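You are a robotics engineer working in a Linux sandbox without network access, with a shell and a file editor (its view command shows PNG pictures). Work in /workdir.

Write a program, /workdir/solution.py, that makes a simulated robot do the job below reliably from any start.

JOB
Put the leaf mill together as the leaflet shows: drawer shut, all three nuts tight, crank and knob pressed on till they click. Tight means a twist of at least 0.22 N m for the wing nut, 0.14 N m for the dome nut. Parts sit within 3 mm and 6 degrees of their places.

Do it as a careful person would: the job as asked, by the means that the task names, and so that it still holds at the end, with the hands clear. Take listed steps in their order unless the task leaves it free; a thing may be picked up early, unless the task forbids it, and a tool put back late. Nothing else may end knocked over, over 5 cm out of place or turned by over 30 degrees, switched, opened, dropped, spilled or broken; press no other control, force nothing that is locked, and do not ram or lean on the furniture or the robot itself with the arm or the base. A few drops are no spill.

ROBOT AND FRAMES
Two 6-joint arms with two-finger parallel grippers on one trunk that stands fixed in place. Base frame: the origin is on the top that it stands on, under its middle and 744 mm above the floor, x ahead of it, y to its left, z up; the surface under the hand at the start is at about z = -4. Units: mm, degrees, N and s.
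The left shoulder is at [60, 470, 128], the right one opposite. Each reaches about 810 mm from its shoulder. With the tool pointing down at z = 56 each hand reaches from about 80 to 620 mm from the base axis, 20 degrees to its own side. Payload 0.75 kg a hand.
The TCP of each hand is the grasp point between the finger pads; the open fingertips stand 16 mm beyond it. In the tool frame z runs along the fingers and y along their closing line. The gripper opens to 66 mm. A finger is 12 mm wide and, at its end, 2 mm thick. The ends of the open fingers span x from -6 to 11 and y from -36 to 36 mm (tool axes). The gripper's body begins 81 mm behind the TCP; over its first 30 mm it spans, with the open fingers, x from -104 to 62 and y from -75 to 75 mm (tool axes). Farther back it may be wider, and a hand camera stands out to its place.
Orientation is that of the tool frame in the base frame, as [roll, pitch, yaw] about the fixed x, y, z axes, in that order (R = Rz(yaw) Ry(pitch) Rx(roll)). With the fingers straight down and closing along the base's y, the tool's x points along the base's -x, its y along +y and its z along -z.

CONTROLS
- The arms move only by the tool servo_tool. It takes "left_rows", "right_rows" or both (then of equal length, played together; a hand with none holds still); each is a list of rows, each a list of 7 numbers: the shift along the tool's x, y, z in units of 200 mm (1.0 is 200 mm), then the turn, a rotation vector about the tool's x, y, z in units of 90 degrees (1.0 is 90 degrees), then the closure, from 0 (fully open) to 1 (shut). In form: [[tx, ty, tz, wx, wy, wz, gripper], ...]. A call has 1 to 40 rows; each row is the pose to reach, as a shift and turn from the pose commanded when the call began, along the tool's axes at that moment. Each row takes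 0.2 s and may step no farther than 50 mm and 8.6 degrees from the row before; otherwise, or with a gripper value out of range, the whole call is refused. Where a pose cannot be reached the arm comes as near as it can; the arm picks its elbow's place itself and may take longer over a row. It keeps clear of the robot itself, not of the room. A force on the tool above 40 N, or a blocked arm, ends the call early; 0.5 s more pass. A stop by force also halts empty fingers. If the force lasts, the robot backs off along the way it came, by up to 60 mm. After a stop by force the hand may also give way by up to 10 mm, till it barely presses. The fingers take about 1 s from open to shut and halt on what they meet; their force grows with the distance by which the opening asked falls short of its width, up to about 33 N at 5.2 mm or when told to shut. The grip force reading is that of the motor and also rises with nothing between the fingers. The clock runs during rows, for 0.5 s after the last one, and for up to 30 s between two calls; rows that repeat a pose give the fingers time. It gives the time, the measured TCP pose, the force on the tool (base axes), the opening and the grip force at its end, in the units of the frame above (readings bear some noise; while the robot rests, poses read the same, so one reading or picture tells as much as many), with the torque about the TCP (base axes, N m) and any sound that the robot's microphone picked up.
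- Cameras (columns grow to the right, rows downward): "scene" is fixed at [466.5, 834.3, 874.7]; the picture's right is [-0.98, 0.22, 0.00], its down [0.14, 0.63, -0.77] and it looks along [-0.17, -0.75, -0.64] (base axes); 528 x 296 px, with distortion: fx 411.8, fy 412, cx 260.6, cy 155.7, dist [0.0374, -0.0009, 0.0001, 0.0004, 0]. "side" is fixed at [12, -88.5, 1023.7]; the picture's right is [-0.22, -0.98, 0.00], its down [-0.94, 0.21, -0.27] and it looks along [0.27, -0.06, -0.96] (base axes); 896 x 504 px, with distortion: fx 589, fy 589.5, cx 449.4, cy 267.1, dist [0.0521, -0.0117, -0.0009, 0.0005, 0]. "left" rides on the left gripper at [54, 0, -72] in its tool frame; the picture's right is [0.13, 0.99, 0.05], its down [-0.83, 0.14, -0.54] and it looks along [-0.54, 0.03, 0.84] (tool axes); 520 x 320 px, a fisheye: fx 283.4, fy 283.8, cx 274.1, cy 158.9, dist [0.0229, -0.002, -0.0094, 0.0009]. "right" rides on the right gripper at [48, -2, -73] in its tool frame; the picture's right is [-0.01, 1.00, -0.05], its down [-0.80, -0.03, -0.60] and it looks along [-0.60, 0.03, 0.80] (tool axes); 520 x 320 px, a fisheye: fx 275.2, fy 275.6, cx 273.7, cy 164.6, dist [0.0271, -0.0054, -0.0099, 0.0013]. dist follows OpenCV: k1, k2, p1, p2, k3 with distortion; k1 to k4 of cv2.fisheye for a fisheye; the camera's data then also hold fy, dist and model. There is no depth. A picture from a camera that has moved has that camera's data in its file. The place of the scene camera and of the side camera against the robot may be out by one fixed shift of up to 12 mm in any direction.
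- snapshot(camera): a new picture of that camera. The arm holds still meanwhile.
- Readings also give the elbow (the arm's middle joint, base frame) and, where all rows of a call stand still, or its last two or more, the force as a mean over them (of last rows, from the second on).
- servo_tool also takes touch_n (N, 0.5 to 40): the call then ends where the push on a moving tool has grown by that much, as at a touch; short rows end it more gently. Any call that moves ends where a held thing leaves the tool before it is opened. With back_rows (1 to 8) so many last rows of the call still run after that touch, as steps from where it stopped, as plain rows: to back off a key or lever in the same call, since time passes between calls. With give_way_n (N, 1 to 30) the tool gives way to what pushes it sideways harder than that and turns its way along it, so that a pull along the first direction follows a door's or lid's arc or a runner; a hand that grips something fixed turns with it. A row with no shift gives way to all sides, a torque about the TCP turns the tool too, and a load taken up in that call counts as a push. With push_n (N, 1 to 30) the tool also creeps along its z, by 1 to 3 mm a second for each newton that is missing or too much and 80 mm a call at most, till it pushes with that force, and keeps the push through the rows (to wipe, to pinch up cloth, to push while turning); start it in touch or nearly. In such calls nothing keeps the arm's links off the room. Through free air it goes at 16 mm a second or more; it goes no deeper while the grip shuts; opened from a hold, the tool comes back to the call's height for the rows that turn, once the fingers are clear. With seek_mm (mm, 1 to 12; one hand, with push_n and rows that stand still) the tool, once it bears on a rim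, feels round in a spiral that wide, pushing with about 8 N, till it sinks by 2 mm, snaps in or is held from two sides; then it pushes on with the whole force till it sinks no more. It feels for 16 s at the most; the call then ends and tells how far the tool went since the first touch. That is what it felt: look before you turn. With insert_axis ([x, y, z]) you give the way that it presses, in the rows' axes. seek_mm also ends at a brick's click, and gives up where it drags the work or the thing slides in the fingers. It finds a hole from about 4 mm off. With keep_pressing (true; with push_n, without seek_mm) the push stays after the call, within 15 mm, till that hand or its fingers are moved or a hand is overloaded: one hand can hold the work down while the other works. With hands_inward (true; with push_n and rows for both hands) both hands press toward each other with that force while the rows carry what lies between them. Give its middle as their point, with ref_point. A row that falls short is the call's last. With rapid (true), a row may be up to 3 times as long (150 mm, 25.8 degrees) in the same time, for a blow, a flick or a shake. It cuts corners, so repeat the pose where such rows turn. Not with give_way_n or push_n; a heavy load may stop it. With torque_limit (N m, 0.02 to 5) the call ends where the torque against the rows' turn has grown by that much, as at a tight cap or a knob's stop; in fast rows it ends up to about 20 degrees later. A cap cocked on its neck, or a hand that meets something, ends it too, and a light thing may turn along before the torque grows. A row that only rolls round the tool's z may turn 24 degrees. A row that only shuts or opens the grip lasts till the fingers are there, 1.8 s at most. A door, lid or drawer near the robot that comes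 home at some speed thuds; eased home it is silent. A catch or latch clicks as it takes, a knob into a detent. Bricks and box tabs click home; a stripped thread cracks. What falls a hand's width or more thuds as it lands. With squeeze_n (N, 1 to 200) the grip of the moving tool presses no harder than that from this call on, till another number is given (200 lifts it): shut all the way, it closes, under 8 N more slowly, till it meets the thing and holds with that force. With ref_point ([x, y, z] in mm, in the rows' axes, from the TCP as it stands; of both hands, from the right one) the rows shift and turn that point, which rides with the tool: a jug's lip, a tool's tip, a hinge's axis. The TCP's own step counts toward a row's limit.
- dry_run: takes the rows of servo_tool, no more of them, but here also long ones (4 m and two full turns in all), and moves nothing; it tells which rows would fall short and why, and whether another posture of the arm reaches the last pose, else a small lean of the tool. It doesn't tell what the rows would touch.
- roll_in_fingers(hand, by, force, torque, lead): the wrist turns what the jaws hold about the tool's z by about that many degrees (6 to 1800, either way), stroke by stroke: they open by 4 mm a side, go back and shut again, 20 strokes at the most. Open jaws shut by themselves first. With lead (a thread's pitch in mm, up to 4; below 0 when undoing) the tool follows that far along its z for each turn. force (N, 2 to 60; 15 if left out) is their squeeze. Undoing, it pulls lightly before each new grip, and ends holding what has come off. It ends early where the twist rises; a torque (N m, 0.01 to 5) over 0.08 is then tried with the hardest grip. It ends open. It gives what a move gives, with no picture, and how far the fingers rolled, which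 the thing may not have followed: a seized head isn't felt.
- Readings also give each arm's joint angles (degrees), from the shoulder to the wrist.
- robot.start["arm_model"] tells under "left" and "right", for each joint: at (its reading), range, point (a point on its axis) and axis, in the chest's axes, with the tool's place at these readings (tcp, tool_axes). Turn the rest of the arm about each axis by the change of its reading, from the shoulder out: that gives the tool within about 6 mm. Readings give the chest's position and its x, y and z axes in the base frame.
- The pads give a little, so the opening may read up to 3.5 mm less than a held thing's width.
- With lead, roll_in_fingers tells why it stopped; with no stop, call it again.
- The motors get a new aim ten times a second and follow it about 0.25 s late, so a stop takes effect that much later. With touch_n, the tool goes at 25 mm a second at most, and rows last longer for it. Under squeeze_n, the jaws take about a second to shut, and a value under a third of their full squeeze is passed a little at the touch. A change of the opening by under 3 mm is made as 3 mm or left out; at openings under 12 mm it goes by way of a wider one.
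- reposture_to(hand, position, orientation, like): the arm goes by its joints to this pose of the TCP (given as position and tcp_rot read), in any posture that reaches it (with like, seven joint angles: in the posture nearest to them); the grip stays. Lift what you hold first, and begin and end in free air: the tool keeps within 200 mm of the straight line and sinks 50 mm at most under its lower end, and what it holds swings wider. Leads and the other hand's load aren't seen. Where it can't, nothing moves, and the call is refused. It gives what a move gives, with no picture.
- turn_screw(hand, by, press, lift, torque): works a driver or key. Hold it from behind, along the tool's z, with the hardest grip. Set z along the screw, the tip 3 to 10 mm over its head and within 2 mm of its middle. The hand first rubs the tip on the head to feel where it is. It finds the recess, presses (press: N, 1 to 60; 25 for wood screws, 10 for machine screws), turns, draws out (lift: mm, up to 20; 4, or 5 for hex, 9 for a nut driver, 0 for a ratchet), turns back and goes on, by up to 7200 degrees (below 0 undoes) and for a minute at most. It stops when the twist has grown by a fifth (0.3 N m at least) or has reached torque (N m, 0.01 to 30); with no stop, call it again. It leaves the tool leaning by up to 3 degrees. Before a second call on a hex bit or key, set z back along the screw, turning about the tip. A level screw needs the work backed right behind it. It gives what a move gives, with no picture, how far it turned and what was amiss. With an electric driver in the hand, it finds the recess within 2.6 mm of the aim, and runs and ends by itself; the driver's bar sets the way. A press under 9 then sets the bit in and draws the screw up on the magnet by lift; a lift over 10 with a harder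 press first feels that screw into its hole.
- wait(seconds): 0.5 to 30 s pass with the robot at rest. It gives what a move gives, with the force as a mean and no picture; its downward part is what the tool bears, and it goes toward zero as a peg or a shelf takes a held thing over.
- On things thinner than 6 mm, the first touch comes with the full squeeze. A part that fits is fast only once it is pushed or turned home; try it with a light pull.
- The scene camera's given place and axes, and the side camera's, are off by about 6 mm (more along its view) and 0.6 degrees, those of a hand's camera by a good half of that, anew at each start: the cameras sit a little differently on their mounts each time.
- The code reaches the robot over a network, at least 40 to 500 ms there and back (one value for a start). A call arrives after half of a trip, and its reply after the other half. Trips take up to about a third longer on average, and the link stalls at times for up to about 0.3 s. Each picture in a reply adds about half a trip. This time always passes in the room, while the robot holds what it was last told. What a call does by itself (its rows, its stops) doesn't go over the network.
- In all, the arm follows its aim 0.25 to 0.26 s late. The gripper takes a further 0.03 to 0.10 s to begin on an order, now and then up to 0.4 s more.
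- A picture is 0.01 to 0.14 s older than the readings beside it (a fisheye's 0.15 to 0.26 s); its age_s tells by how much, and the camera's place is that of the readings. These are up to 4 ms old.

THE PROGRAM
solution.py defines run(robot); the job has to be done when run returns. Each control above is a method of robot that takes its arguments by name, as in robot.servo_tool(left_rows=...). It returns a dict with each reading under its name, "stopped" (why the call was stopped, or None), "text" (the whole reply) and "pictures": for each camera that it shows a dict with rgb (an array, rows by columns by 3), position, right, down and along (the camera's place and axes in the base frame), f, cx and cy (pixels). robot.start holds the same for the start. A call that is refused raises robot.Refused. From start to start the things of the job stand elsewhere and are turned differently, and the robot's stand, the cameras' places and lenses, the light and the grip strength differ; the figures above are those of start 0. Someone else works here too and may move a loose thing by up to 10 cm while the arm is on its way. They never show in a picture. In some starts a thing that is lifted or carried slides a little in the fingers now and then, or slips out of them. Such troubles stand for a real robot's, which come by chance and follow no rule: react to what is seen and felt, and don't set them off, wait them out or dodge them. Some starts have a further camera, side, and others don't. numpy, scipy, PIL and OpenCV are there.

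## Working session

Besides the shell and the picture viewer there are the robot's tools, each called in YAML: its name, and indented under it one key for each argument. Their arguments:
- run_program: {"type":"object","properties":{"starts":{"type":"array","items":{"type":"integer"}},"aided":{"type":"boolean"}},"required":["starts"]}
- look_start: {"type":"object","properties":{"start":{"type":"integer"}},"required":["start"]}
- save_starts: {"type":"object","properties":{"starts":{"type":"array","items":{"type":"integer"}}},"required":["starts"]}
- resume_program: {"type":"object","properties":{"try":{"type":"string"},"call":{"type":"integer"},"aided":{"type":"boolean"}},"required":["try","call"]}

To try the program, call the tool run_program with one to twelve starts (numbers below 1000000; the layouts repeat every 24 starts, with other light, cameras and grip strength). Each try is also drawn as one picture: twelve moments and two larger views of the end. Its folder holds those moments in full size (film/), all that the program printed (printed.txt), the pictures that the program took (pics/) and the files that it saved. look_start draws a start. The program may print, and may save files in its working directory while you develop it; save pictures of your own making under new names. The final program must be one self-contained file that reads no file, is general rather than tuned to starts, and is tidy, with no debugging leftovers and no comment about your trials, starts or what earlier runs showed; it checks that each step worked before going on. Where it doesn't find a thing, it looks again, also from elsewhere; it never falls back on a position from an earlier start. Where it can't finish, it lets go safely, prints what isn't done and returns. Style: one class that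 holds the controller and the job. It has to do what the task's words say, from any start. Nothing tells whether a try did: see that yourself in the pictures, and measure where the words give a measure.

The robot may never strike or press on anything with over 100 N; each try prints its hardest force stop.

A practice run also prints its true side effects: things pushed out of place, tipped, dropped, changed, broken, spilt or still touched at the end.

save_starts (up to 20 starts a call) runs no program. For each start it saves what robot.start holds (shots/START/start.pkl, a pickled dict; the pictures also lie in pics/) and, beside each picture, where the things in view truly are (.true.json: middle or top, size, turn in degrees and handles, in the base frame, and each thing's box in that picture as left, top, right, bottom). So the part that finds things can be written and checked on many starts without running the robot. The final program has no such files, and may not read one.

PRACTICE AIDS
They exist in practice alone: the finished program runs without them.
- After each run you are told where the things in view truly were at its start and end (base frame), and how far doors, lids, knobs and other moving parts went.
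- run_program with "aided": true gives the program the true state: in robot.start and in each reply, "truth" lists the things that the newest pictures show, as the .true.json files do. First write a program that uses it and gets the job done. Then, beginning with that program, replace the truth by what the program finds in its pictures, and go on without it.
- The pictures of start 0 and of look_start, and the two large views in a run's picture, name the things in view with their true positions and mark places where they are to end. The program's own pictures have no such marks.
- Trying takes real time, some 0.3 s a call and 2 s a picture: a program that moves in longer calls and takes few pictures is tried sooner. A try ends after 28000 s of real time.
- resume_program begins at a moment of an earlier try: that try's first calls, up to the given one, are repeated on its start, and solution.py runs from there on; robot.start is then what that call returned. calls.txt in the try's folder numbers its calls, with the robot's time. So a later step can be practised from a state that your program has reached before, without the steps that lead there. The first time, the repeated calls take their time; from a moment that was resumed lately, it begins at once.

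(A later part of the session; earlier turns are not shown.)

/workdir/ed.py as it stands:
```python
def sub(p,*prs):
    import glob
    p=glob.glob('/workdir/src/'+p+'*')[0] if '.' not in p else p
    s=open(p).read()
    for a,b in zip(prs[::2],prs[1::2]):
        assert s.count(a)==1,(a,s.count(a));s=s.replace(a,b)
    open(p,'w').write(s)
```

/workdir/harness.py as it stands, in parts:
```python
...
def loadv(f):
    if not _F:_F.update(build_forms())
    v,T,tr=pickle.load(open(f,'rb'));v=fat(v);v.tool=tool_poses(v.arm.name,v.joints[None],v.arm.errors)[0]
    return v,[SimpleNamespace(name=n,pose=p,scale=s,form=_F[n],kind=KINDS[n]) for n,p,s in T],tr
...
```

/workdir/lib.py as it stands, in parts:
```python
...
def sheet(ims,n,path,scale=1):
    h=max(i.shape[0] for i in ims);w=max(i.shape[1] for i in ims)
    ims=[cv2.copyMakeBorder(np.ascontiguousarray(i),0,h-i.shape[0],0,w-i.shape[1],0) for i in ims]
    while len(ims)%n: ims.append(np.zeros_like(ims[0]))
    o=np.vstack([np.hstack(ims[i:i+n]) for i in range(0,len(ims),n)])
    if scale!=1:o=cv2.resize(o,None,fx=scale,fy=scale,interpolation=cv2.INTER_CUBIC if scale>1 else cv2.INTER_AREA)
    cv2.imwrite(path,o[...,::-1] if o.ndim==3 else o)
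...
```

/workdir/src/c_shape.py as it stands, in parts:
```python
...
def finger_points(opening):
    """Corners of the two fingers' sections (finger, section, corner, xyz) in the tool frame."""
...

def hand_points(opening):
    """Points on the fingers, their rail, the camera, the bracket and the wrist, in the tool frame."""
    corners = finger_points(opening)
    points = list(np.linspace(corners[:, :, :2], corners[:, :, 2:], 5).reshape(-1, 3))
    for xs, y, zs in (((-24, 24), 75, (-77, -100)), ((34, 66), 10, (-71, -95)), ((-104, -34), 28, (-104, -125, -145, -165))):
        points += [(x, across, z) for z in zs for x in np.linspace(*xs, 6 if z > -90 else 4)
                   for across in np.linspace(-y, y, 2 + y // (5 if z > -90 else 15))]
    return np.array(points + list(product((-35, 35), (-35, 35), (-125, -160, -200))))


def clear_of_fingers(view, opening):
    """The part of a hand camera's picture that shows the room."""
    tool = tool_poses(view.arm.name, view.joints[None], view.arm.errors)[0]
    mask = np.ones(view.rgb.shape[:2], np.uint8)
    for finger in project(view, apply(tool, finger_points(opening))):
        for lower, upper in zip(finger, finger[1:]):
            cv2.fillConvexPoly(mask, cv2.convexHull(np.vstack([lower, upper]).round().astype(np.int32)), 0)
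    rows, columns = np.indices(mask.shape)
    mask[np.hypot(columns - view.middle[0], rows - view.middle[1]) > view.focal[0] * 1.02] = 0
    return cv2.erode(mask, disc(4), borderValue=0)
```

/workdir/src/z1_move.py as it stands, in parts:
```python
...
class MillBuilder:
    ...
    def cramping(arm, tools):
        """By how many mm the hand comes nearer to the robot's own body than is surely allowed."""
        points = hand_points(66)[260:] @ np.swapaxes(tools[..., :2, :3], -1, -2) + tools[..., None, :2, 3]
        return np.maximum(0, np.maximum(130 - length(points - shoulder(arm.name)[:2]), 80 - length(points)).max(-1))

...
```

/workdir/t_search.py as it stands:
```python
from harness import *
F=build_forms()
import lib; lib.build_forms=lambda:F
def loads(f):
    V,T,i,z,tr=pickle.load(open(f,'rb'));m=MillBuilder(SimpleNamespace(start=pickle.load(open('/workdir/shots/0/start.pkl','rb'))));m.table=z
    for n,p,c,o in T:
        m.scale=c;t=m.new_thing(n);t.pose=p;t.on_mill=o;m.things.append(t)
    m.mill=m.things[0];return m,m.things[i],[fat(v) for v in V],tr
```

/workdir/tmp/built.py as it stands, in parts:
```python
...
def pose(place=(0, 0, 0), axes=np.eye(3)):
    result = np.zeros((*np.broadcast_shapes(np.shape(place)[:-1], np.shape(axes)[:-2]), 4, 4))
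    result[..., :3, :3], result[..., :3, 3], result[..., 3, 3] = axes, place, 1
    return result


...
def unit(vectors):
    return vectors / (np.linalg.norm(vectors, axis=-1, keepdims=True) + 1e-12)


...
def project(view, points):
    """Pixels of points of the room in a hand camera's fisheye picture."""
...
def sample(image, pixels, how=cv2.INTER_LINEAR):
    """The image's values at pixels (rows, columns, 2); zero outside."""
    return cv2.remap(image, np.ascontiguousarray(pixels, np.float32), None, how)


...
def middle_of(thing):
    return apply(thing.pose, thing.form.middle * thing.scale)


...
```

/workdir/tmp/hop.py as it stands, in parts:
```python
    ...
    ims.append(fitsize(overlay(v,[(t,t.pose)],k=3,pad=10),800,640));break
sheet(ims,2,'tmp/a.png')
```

```bash
cd /workdir && python - <<'E'
from ed import sub
s=open('src/c_shape.py').read();i,j=s.index('def hand_points('),s.index('def clear_of_fingers(')
s=s[:i]+'''def box_points(xs, ys, zs):
    """Points on a box of the hand: close together on the face towards the fingertips, wider apart on its sides."""
    x, y, z = (np.linspace(*span, 2 + int(np.ptp(span) // gap)) for span, gap in ((xs, 8), (ys, 8), (zs, 20)))
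    rim = [*product(x[::2], ys), *product(xs, y[1::2])]
    return [*product(x, y, z[:1]), *[(*spot, height) for spot in rim for height in z[1:]]]


# The fingers' rail, the camera, the bracket opposite it, and the wrist.
HAND_BODY = np.array([*box_points((-24, 24), (-75, 75), (-77, -96)), *box_points((34, 66), (-10, 10), (-71, -90)),
                      *box_points((-104, -34), (-28, 28), (-104, -163)), *product((-35, 35), (-35, 35), (-125, -160, -200))])


def hand_points(opening):
    """Points on the whole hand, in the tool frame."""
    corners = finger_points(opening)
    return np.vstack([np.linspace(corners[:, :, :2], corners[:, :, 2:], 5).reshape(-1, 3), HAND_BODY])


'''+s[j:];open('src/c_shape.py','w').write(s)
sub('z1','hand_points(66)[260:] @','HAND_BODY @')
from t_search import *
import glob
print(len(hand_points(20)))
ims=[]
for s in (52,54,50):
    for f in sorted(glob.glob(f'runs/044_start{s}/v0[01]*_*.pkl')):
        v,T,tr=loadv(f);t=T[0]
        if t.name=='spindle':
            e=unit(np.cross(t.pose[:3,2],v.pose[:3,3]-middle_of(t)));U,W=np.meshgrid(np.arange(-12,162,.25),np.arange(-9,9,.25))
            g=t.pose[:3,3]+U[...,None]*t.pose[:3,2]+W[...,None]*e;im=sample(v.rgb,project(v,g),cv2.INTER_CUBIC);cv2.putText(im,f'{s}{f[-12:-4]}',(280,12),0,.4,(255,255,0));ims.append(im)
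sheet(ims[:26],2,'tmp/a.png')
E
```

```text
638
```

View /workdir/tmp/a.png

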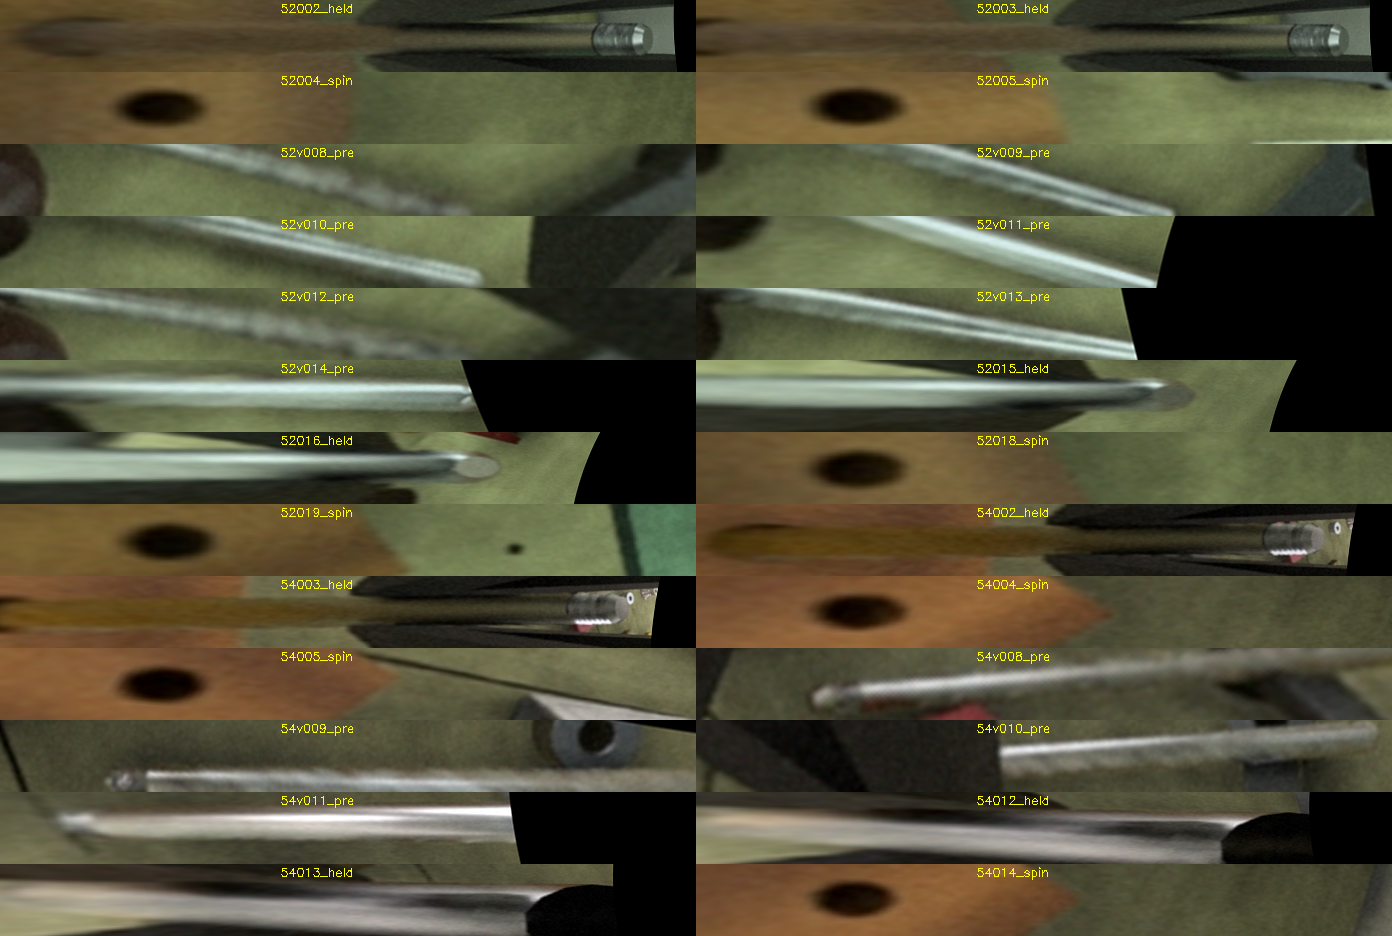

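```bash
cd /workdir && ls && wc -l src/*.py
```

```text
__pycache__
ba.py
build.py
data
dev.py
dev_steps.py
dev_survey.py
dl.sh
ds.sh
dsum.sh
ed.py
fitm.py
harness.py
kin.py
lg.sh
lib.py
ov.py
pics
plot.py
runs
sheet.py
shots
sm.sh
solution.py
src
start0
state
t_cal.py
t_dims.py
t_fin.py
t_find.py
t_k.py
t_k2.py
t_k3.py
t_k4.py
t_k5.py
t_lie.py
t_plan.py
t_search.py
tmp
vote.py
   223 src/a_geom.py
   116 src/b_calib.py
   139 src/c_shape.py
   129 src/d_fit.py
   183 src/e_parts.py
   153 src/f_find.py
   199 src/z1_move.py
   266 src/z2_see.py
   697 src/z3_job.py
  2105 total
```

```bash
cd /workdir && cat src/z2_see.py
```

```text
    # ------------------------------------------------------------ seeing

    def look(self, arm):
        """Takes a picture with a hand's camera."""
        picture = self.robot.snapshot(camera=arm.name)["pictures"][arm.name]
        if len(arm.mounts) < 10:
            axes = np.transpose([picture["right"], picture["down"], picture["along"]])
            arm.mounts.append(inverse(arm.read) @ pose(picture["position"], axes))
            mean = np.mean(arm.mounts, axis=0)
            arm.mount = pose(mean[:3, 3], Rotation.from_matrix(mean[:3, :3]).as_matrix())
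            arm.focal = np.array([picture["f"], picture["fy"]])
        view = SimpleNamespace(arm=arm, joints=arm.joints, rgb=np.asarray(picture["rgb"], np.uint8),
                               dist=picture["dist"], middle=np.array([picture["cx"], picture["cy"]]))
        view.opening = arm.opening #D
        place_view(view)
        view.edges, view.clear = edge_field(view.rgb), clear_of_fingers(view, arm.opening)
        return view

    def look_at(self, arm, spot, count=2, distance=125.0, yaw=None):
        """Pictures of a spot from about that far and from different sides, the first one towards yaw."""
        yaws, leans, ranges = np.mgrid[0:360:20, -20:21:10, 0:121:30].reshape(3, -1)
        tools = np.array([pose(spot, hand_axes(*angles)) @ pose((distance + more) * np.array([0.62, 0, -0.78]) - [50, 0, -72])
                          for *angles, more in zip(yaws, leans, ranges)])
        joints, points = joints_for(arm, tools), hand_points(66)
        merit = -ranges / 30 - np.abs(leans) / 25 - np.abs(joints[:, 5]) / 200
        lowest = self.table + np.where(np.abs(tools[:, 1, 3] + 130) < 410, 55, 115)  # other kits lie to both sides
        merit[(leeway(joints) < 4) | (tools[:, 2, 3] < lowest) | (self.cramping(arm, tools) > 0)] = -np.inf
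        clearance, wanted, views = self.room(), heading(-arm.tool[:3, 0]) if yaw is None else yaw, []
        while len(views) < count and np.isfinite(merit.max()):
            best = np.argmax(merit - np.abs(wrapped(yaws - wanted)) / (200 if yaw is None else 30))
            if clearance(shifted(tools[best], np.outer((0, 40), EZ)), points).min() > 14:
                self.travel(arm, tools[best])
                if arm.closure:
                    self.open_to(arm, 66)
                views.append(self.look(arm))
                merit -= np.maximum(0, 1 - np.abs(wrapped(yaws - yaws[best])) / 80) * 6
            merit[best] = -np.inf
        return views

    def survey(self):
        """Pictures of the whole table, taken with both hands."""
        views = []
        for arm in (self.left, self.right):
            if self.things:
                self.make_way_for(arm)
            elif arm.tool[2, 3] < 310:
                self.glide(arm, within_reach(arm, shifted(arm.tool[None], EZ * (320 - arm.tool[2, 3])))[0], 20)
            arm.closure = 0.0
            for x, y, z, yaw, lean, roll in LOOKOUTS[arm.name]:
                tool = pose((x, y, z), hand_axes(yaw, lean) @ turn(EX * roll))
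                if self.things:
                    self.travel(arm, within_reach(arm, shifted(tool[None], EZ * max(0, 275 - z)))[0])
                else:
                    self.swing(arm, tool)
                views.append(self.look(arm))
        return views

    def calibrate(self, views, rounds):
        self.table, disagreement = calibrate(self.arms, views, self.table, rounds)
        print("cal", self.table, disagreement) #D
        for arm in self.arms:
            arm.tool = tool_poses(arm.name, arm.joints[None], arm.errors)[0]
        if disagreement > 1:
            raise Trouble("the pictures of the table don't agree")

    def new_thing(self, name):
        return SimpleNamespace(name=name, kind=KINDS[name], form=self.forms[name], scale=self.scale, pose=None,
                               on_mill=False, tried=[])

    def named(self, name):
        return next(thing for thing in self.things if thing.name == name)

    def nearer_arm(self, spot):
        return self.left if length((spot - shoulder("right"))[:2]) > 560 and spot[1] > 0 else self.right

    def neighbours(self, thing, frame):
        """The things that may hide some of this one."""
        return [other for other in self.things if other is not thing and length(
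            other.pose[:2, 3] - frame[:2, 3]) < other.form.radius + thing.form.radius + other.form.top]

    def likeness(self, thing, frame, views):
        """How well edges and colour in the views bear out a thing at that pose: over 0.4 if it is there."""
        return agreement(thing, frame, views, others=self.neighbours(thing, frame))[0] - min(0.33, colour_penalty(
            thing, tint_of(thing, frame, views)))

    def is_free(self, thing, frame):
        """Whether a thing could be there without reaching into another or into the leaflet."""
        points = apply(frame, thing.form.core * thing.scale)
        x, y, _ = apply(inverse(self.mill.pose), points.mean(0))
        return not (x > 205 and -230 < y < 200) and not any(
            is_solid(other.form, apply(inverse(other.pose), points) / other.scale).mean() > 0.15
            for other in self.neighbours(thing, frame))

    def likely_poses(self, thing, chart, views, rests):
        """The likeliest poses of a thing on the chart, the best one first."""
        spots, results = [], []
        for rest in rests:
            period = thing.kind.period if abs(rest[2, 2]) > 0.99 else 360
            yaws = np.arange(0, period or 1, min(12, 260 / thing.form.radius))
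            spots += [(score, frame, period) for score, frame in chart.spots(thing, rest, yaws, 60) if self.is_free(thing, frame)]
        for _, frame, period in sorted(spots, key=lambda spot: -spot[0])[:4 + len(rests)]:
            near = nearest_views(thing, frame, views, 4)
            if period and thing.form.radius < 25 > thing.form.top:
                turns = upright(apply(frame, thing.form.middle), np.arange(0, period, 12)) @ shifted(frame, -apply(frame, thing.form.middle))
                frame = max(turns, key=lambda turned: agreement(thing, turned, near)[0])
            frame, quality = fit(thing, frame, near, [3, 3, 0, 0, 0, 8 * bool(period)], reaches=(2, 1.2), about=pose(frame[:3, 3]))
            merit = self.likeness(thing, frame, near) + quality / 2 + 0.08 * (frame[2, 2] > 0.99) - 0.55
            results.append((merit * sum(len(seen_edges(thing, frame, view)) for view in near) / max(1, len(near)), merit, frame))
        # Of several ways to rest, the one that explains the most edges wins.
        results.sort(key=lambda result: -max(result[:2]) if len(rests) > 1 else -result[1])
        print("likely", thing.name, *[f"{l:.2f}{f[:2, 3].round()}{arccos(f[2, 2]):.0f}" for _, l, f in results[:2]]) #D
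        return [frame for *_, frame in results]

    def chart_things(self, views):
        """Finds the mill's base, which tells the size of all parts, and then the parts."""
        chart = Chart(views, self.table, *TABLE)
        self.mill, guesses = self.new_thing("base"), []
        for self.mill.scale in np.arange(0.9, 1.15, 0.02):
            guesses.append((*chart.spots(self.mill, pose(EZ * self.table), np.arange(-16, 17, 2), 1)[0], self.mill.scale))
        _, frame, self.mill.scale = max(guesses, key=lambda guess: guess[0])
        self.mill.pose, _ = fit(self.mill, frame, nearest_views(self.mill, frame, views, 8), [5, 5, 0, 0, 0, 5], grow=3)
        self.scale, self.things = self.mill.scale, [self.mill]
        for name in list(KINDS)[1:]:
            for _ in range(KINDS[name].count):
                thing = self.new_thing(name)
                if name == "spindle":
                    thing.pose = self.in_peg_block()
                else:
                    rest = pose(EZ * (self.table + PLATE_REST * self.scale * (name == "clamp plate")))
                    thing.pose = self.likely_poses(thing, chart, views, [rest])[0]
                self.things.append(thing)

    def in_peg_block(self):
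        return shifted(self.named("peg block").pose, EZ * 4.5 * self.scale)

    def find_things(self):
        """Finds everything from high up. Then closer views refine the calibration and the base's place."""
        views = self.survey()
        self.calibrate(views, CALIBRATION_ROUNDS)
        self.chart_things(views)
        close = self.look_at(self.right, self.seat(0, DECK)[:3, 3], 5, 170)
        spots = [thing.pose[:3, 3] for thing in self.things if thing.form.radius < 30]
        for arm in self.arms:
            self.make_way_for(arm)
            own = [spot for spot in spots if self.nearer_arm(spot) is arm] + [np.array([x, 40, self.table]) for x in (170, 330)]
            for number, spot in enumerate(sorted(own, key=lambda spot: abs(spot[1]))):
                views += self.look_at(arm, spot, 1, 164, heading(spot - shoulder(arm.name)) + 70 * (number % 3 - 1))
        self.make_way_for(self.right)
        table = self.table
        self.calibrate(views + close, CALIBRATION_ROUNDS[-1:])
        for thing in self.things:
            thing.pose = shifted(thing.pose, EZ * (self.table - table))
        self.mill.pose, quality = fit(self.mill, self.mill.pose, close, [3, 3, 0.05, 0, 0, 3], grow=2, reaches=(2, 1.5, 1.2))
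        print("base", quality, self.mill.pose[:3, 3], heading(self.mill.pose[:3, 0]), self.mill.scale, self.scale) #D
        if quality < 0.2:
            raise Trouble("the mill's base isn't found")
        self.scale = self.mill.scale
        for thing in self.things:
            thing.scale = self.scale
        self.plate_rest = apply(self.named("clamp plate").pose, table_grid((-55, -80), (56, 81), 10, 0).reshape(-1, 3))

    def refit(self, thing, views):
        """Fits a resting thing anew near where it was last seen. Tells whether it is there."""
        if thing.name == "spindle" and thing.pose[2, 2] > 0.9:
            there = self.refit(self.named("peg block"), views)
            waist = apply(self.in_peg_block(), EZ * 14)
            way = unit(apply(thing.pose, EZ * 130) - waist)
            thing.pose = pose(waist - 14 * way, turn(np.degrees(np.cross(thing.pose[:3, 2], way))) @ thing.pose[:3, :3])
            return there
        others, turns = self.neighbours(thing, thing.pose), thing.kind.period > 0 or abs(thing.pose[2, 2]) < 0.99
        frame, _ = locate(thing, thing.pose, views, [3, 3, 0, 0, 0, 4 * turns], others, pose(thing.pose[:3, 3]))
        likeness = self.likeness(thing, frame, views)
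        print("refit", thing.name, round(likeness, 2), frame[:3, 3] - thing.pose[:3, 3]) #D
        if likeness > 0.27:
            thing.pose = frame
        for view in views: self.show(view, thing, "pre") #D
        return likeness > 0.27

    def find_again(self, thing):
        """Looks for a thing where it was last seen, then round there, and then all over the table."""
        step, last = next(step for step in self.steps if step.thing is thing), thing.pose
        thing.on_mill = length((last - self.goal_of(step))[:2, 3]) < 15 and step.name != "drawer"
        if thing.on_mill:
            with suppress(Lost):
                self.is_seated(step)
                return
        thing.on_mill, spot = False, np.append(last[:2, 3], self.table)
        if thing.name == "spindle" and self.find_spindle() > 0.2:
            return
        rests = [shifted(rest, EZ * self.table) for rest in resting_poses(thing)]
        if thing.name == "clamp plate":
            rests.append(pose(EZ * (self.table + PLATE_REST * self.scale)))
        for wide in (False, True):
            arm = self.nearer_arm(spot)
            self.make_way_for(arm)
            views = self.survey() if wide else self.look_at(arm, spot, 4, 270)
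            chart = Chart(views, self.table, *(TABLE if wide else np.clip([spot[:2] - 190, spot[:2] + 190], *TABLE)))
            for frame in self.likely_poses(thing, chart, views, rests)[:2 + wide]:
                thing.pose, arm = frame, self.nearer_arm(frame[:3, 3])
                self.make_way_for(arm)
                middle, size = middle_of(thing), max(thing.form.radius, thing.form.top / 2)
                views = self.look_at(arm, middle, 3, 125 + size)
                chart = Chart(views, self.table, middle - size - 40, middle + size + 40)
                thing.pose = (self.likely_poses(thing, chart, views, rests) or [frame])[0]
                if self.refit(thing, views):
                    return
        thing.pose = last
        raise Trouble(f"the {thing.name} isn't found")

    def check_place(self, spot, radius, left_out):
        """Makes sure that nothing has been moved on to a place: the loose things round it are where they were."""
        near = [thing for thing in self.things if thing.kind.grasps and not thing.on_mill and thing is not left_out
                and length((thing.pose[:3, 3] - spot)[:2]) < 100 + radius + thing.form.radius]
        self.make_way_for(arm := self.nearer_arm(spot))
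        views = self.look_at(arm, spot, 3, 300) if near else []
        for thing in near:
            if self.likeness(thing, thing.pose, nearest_views(thing, thing.pose, views, 2)) < 0.25:
                self.make_way_for(arm := self.nearer_arm(thing.pose[:3, 3]))
                if not self.refit(thing, self.look_at(arm, thing.pose[:3, 3], 1, 170 + thing.form.radius)):
                    raise Lost(thing)

    def check_grip(self, arm):
        """Sees how the load sits in the fingers. Its weight may have drawn it down, which looks much like
        a shift towards the camera, or round if it is held off its middle."""
        thing, view, pads, held = arm.load, self.look(arm), arm.tool @ pose(PAD - 4 * EZ), arm.tool @ arm.grip
        play = {"hopper": [1.5, 0.7, 0.7, 2, 2.5, 6], "drawer": [1.5, 0.4, 0.3, 0.3, 1, 1], "spindle": [0, 0.4, 0, 0.3, 0, 0]
                }.get(thing.name, [1.5, 0.4, 0.15, 0.3, 0.5, 1.0 * bool(thing.kind.period)])
        middle, small = thing.form.middle * thing.scale, max(thing.form.radius, thing.form.top) < 40
        plumb = upright(pads[:3, 3], heading(pads[:3, 1]) - 90)
        swing = 8 * (abs(apply(inverse(plumb) @ held, middle)[0]) > 10)
        firm, quality = locate(thing, held, [view], play, about=pads)
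        spread = [play[0] / 4, play[1], 3, play[3], play[4] + swing, play[5]]
        loose, loose_quality = locate(thing, shifted(held, EZ * -2), [view], spread, about=plumb)
        sunk, shift = (apply(firm, middle) - apply(loose, middle))[2], (inverse(pads) @ firm @ inverse(held) @ pads)[0, 3]
        slid = sunk > 1 and loose_quality - quality > (-0.03 if abs(shift) > 1 else 0.18 + 0.06 * small)
        thing.pose = loose if slid else firm
        d = inverse(arm.tool) @ thing.pose #D
        print("SLID\n" * int(slid) + "grip", thing.name, round(quality, 2), round(loose_quality, 2), round(shift, 1), round(sunk, 1), d[:3, 3] - arm.grip[:3, 3], turn_of(d[:3, :3] @ arm.grip[:3, :3].T)) #D
        arm.grip = inverse(arm.tool) @ thing.pose
        self.show(view, thing, "held") #D

    def find_spindle(self):
        """Sees how the spindle leans in its foot bearing or its peg block. Returns the share of its edges matched."""
        spindle = self.named("spindle")
        foot, play = (self.seat(0, SPINDLE_FOOT), 0.2) if spindle.on_mill else (self.in_peg_block(), 1)
        self.make_way_for(self.right)
        views = self.look_at(self.right, apply(foot, EZ * 133 * self.scale), 2, 135)
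        old = spindle.pose #D
        spindle.pose, quality = locate(spindle, foot, views, [play, play, 0.05, 2.5, 2.5, 0], self.neighbours(spindle, foot))
        print("spindle", round(quality, 2), "tip", spindle.pose[:2, 2] * 145, "moved", (spindle.pose - old)[:2, 2] * 145) #D
        for view in views: self.show(view, spindle, "spin") #D
        self.tell("spindle") #D
        return quality

    def measure(self, thing, spread, yaw=None, about=None):
        """Sees from two sides how a part sits on the mill. Returns the share of its edges matched."""
        top = apply(thing.pose, thing.form.middle * [1, 1, 1.7] * thing.scale)
        views = self.look_at(self.right, top, 2, 120 + thing.form.radius / 2, yaw)
        near, far = (locate(thing, thing.pose, views, np.multiply(spread, wider), self.neighbours(thing, thing.pose), about)
                     for wider in (1, [2, 2, 3, 2, 2, 4]))
        thing.pose, quality = far if far[1] > near[1] + 0.1 else near
        print("measure", thing.name, round(near[1], 2), round(far[1], 2), apply(inverse(self.mill.pose), thing.pose[:3, 3]) / self.scale, turn_of((inverse(self.mill.pose) @ thing.pose)[:3, :3])[2].round(1), "tilt", arccos(thing.pose[2, 2]).round(1)) #D
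        for view in views: self.show(view, thing, "seat") #D
        self.tell(thing.name) #D
        return quality
```

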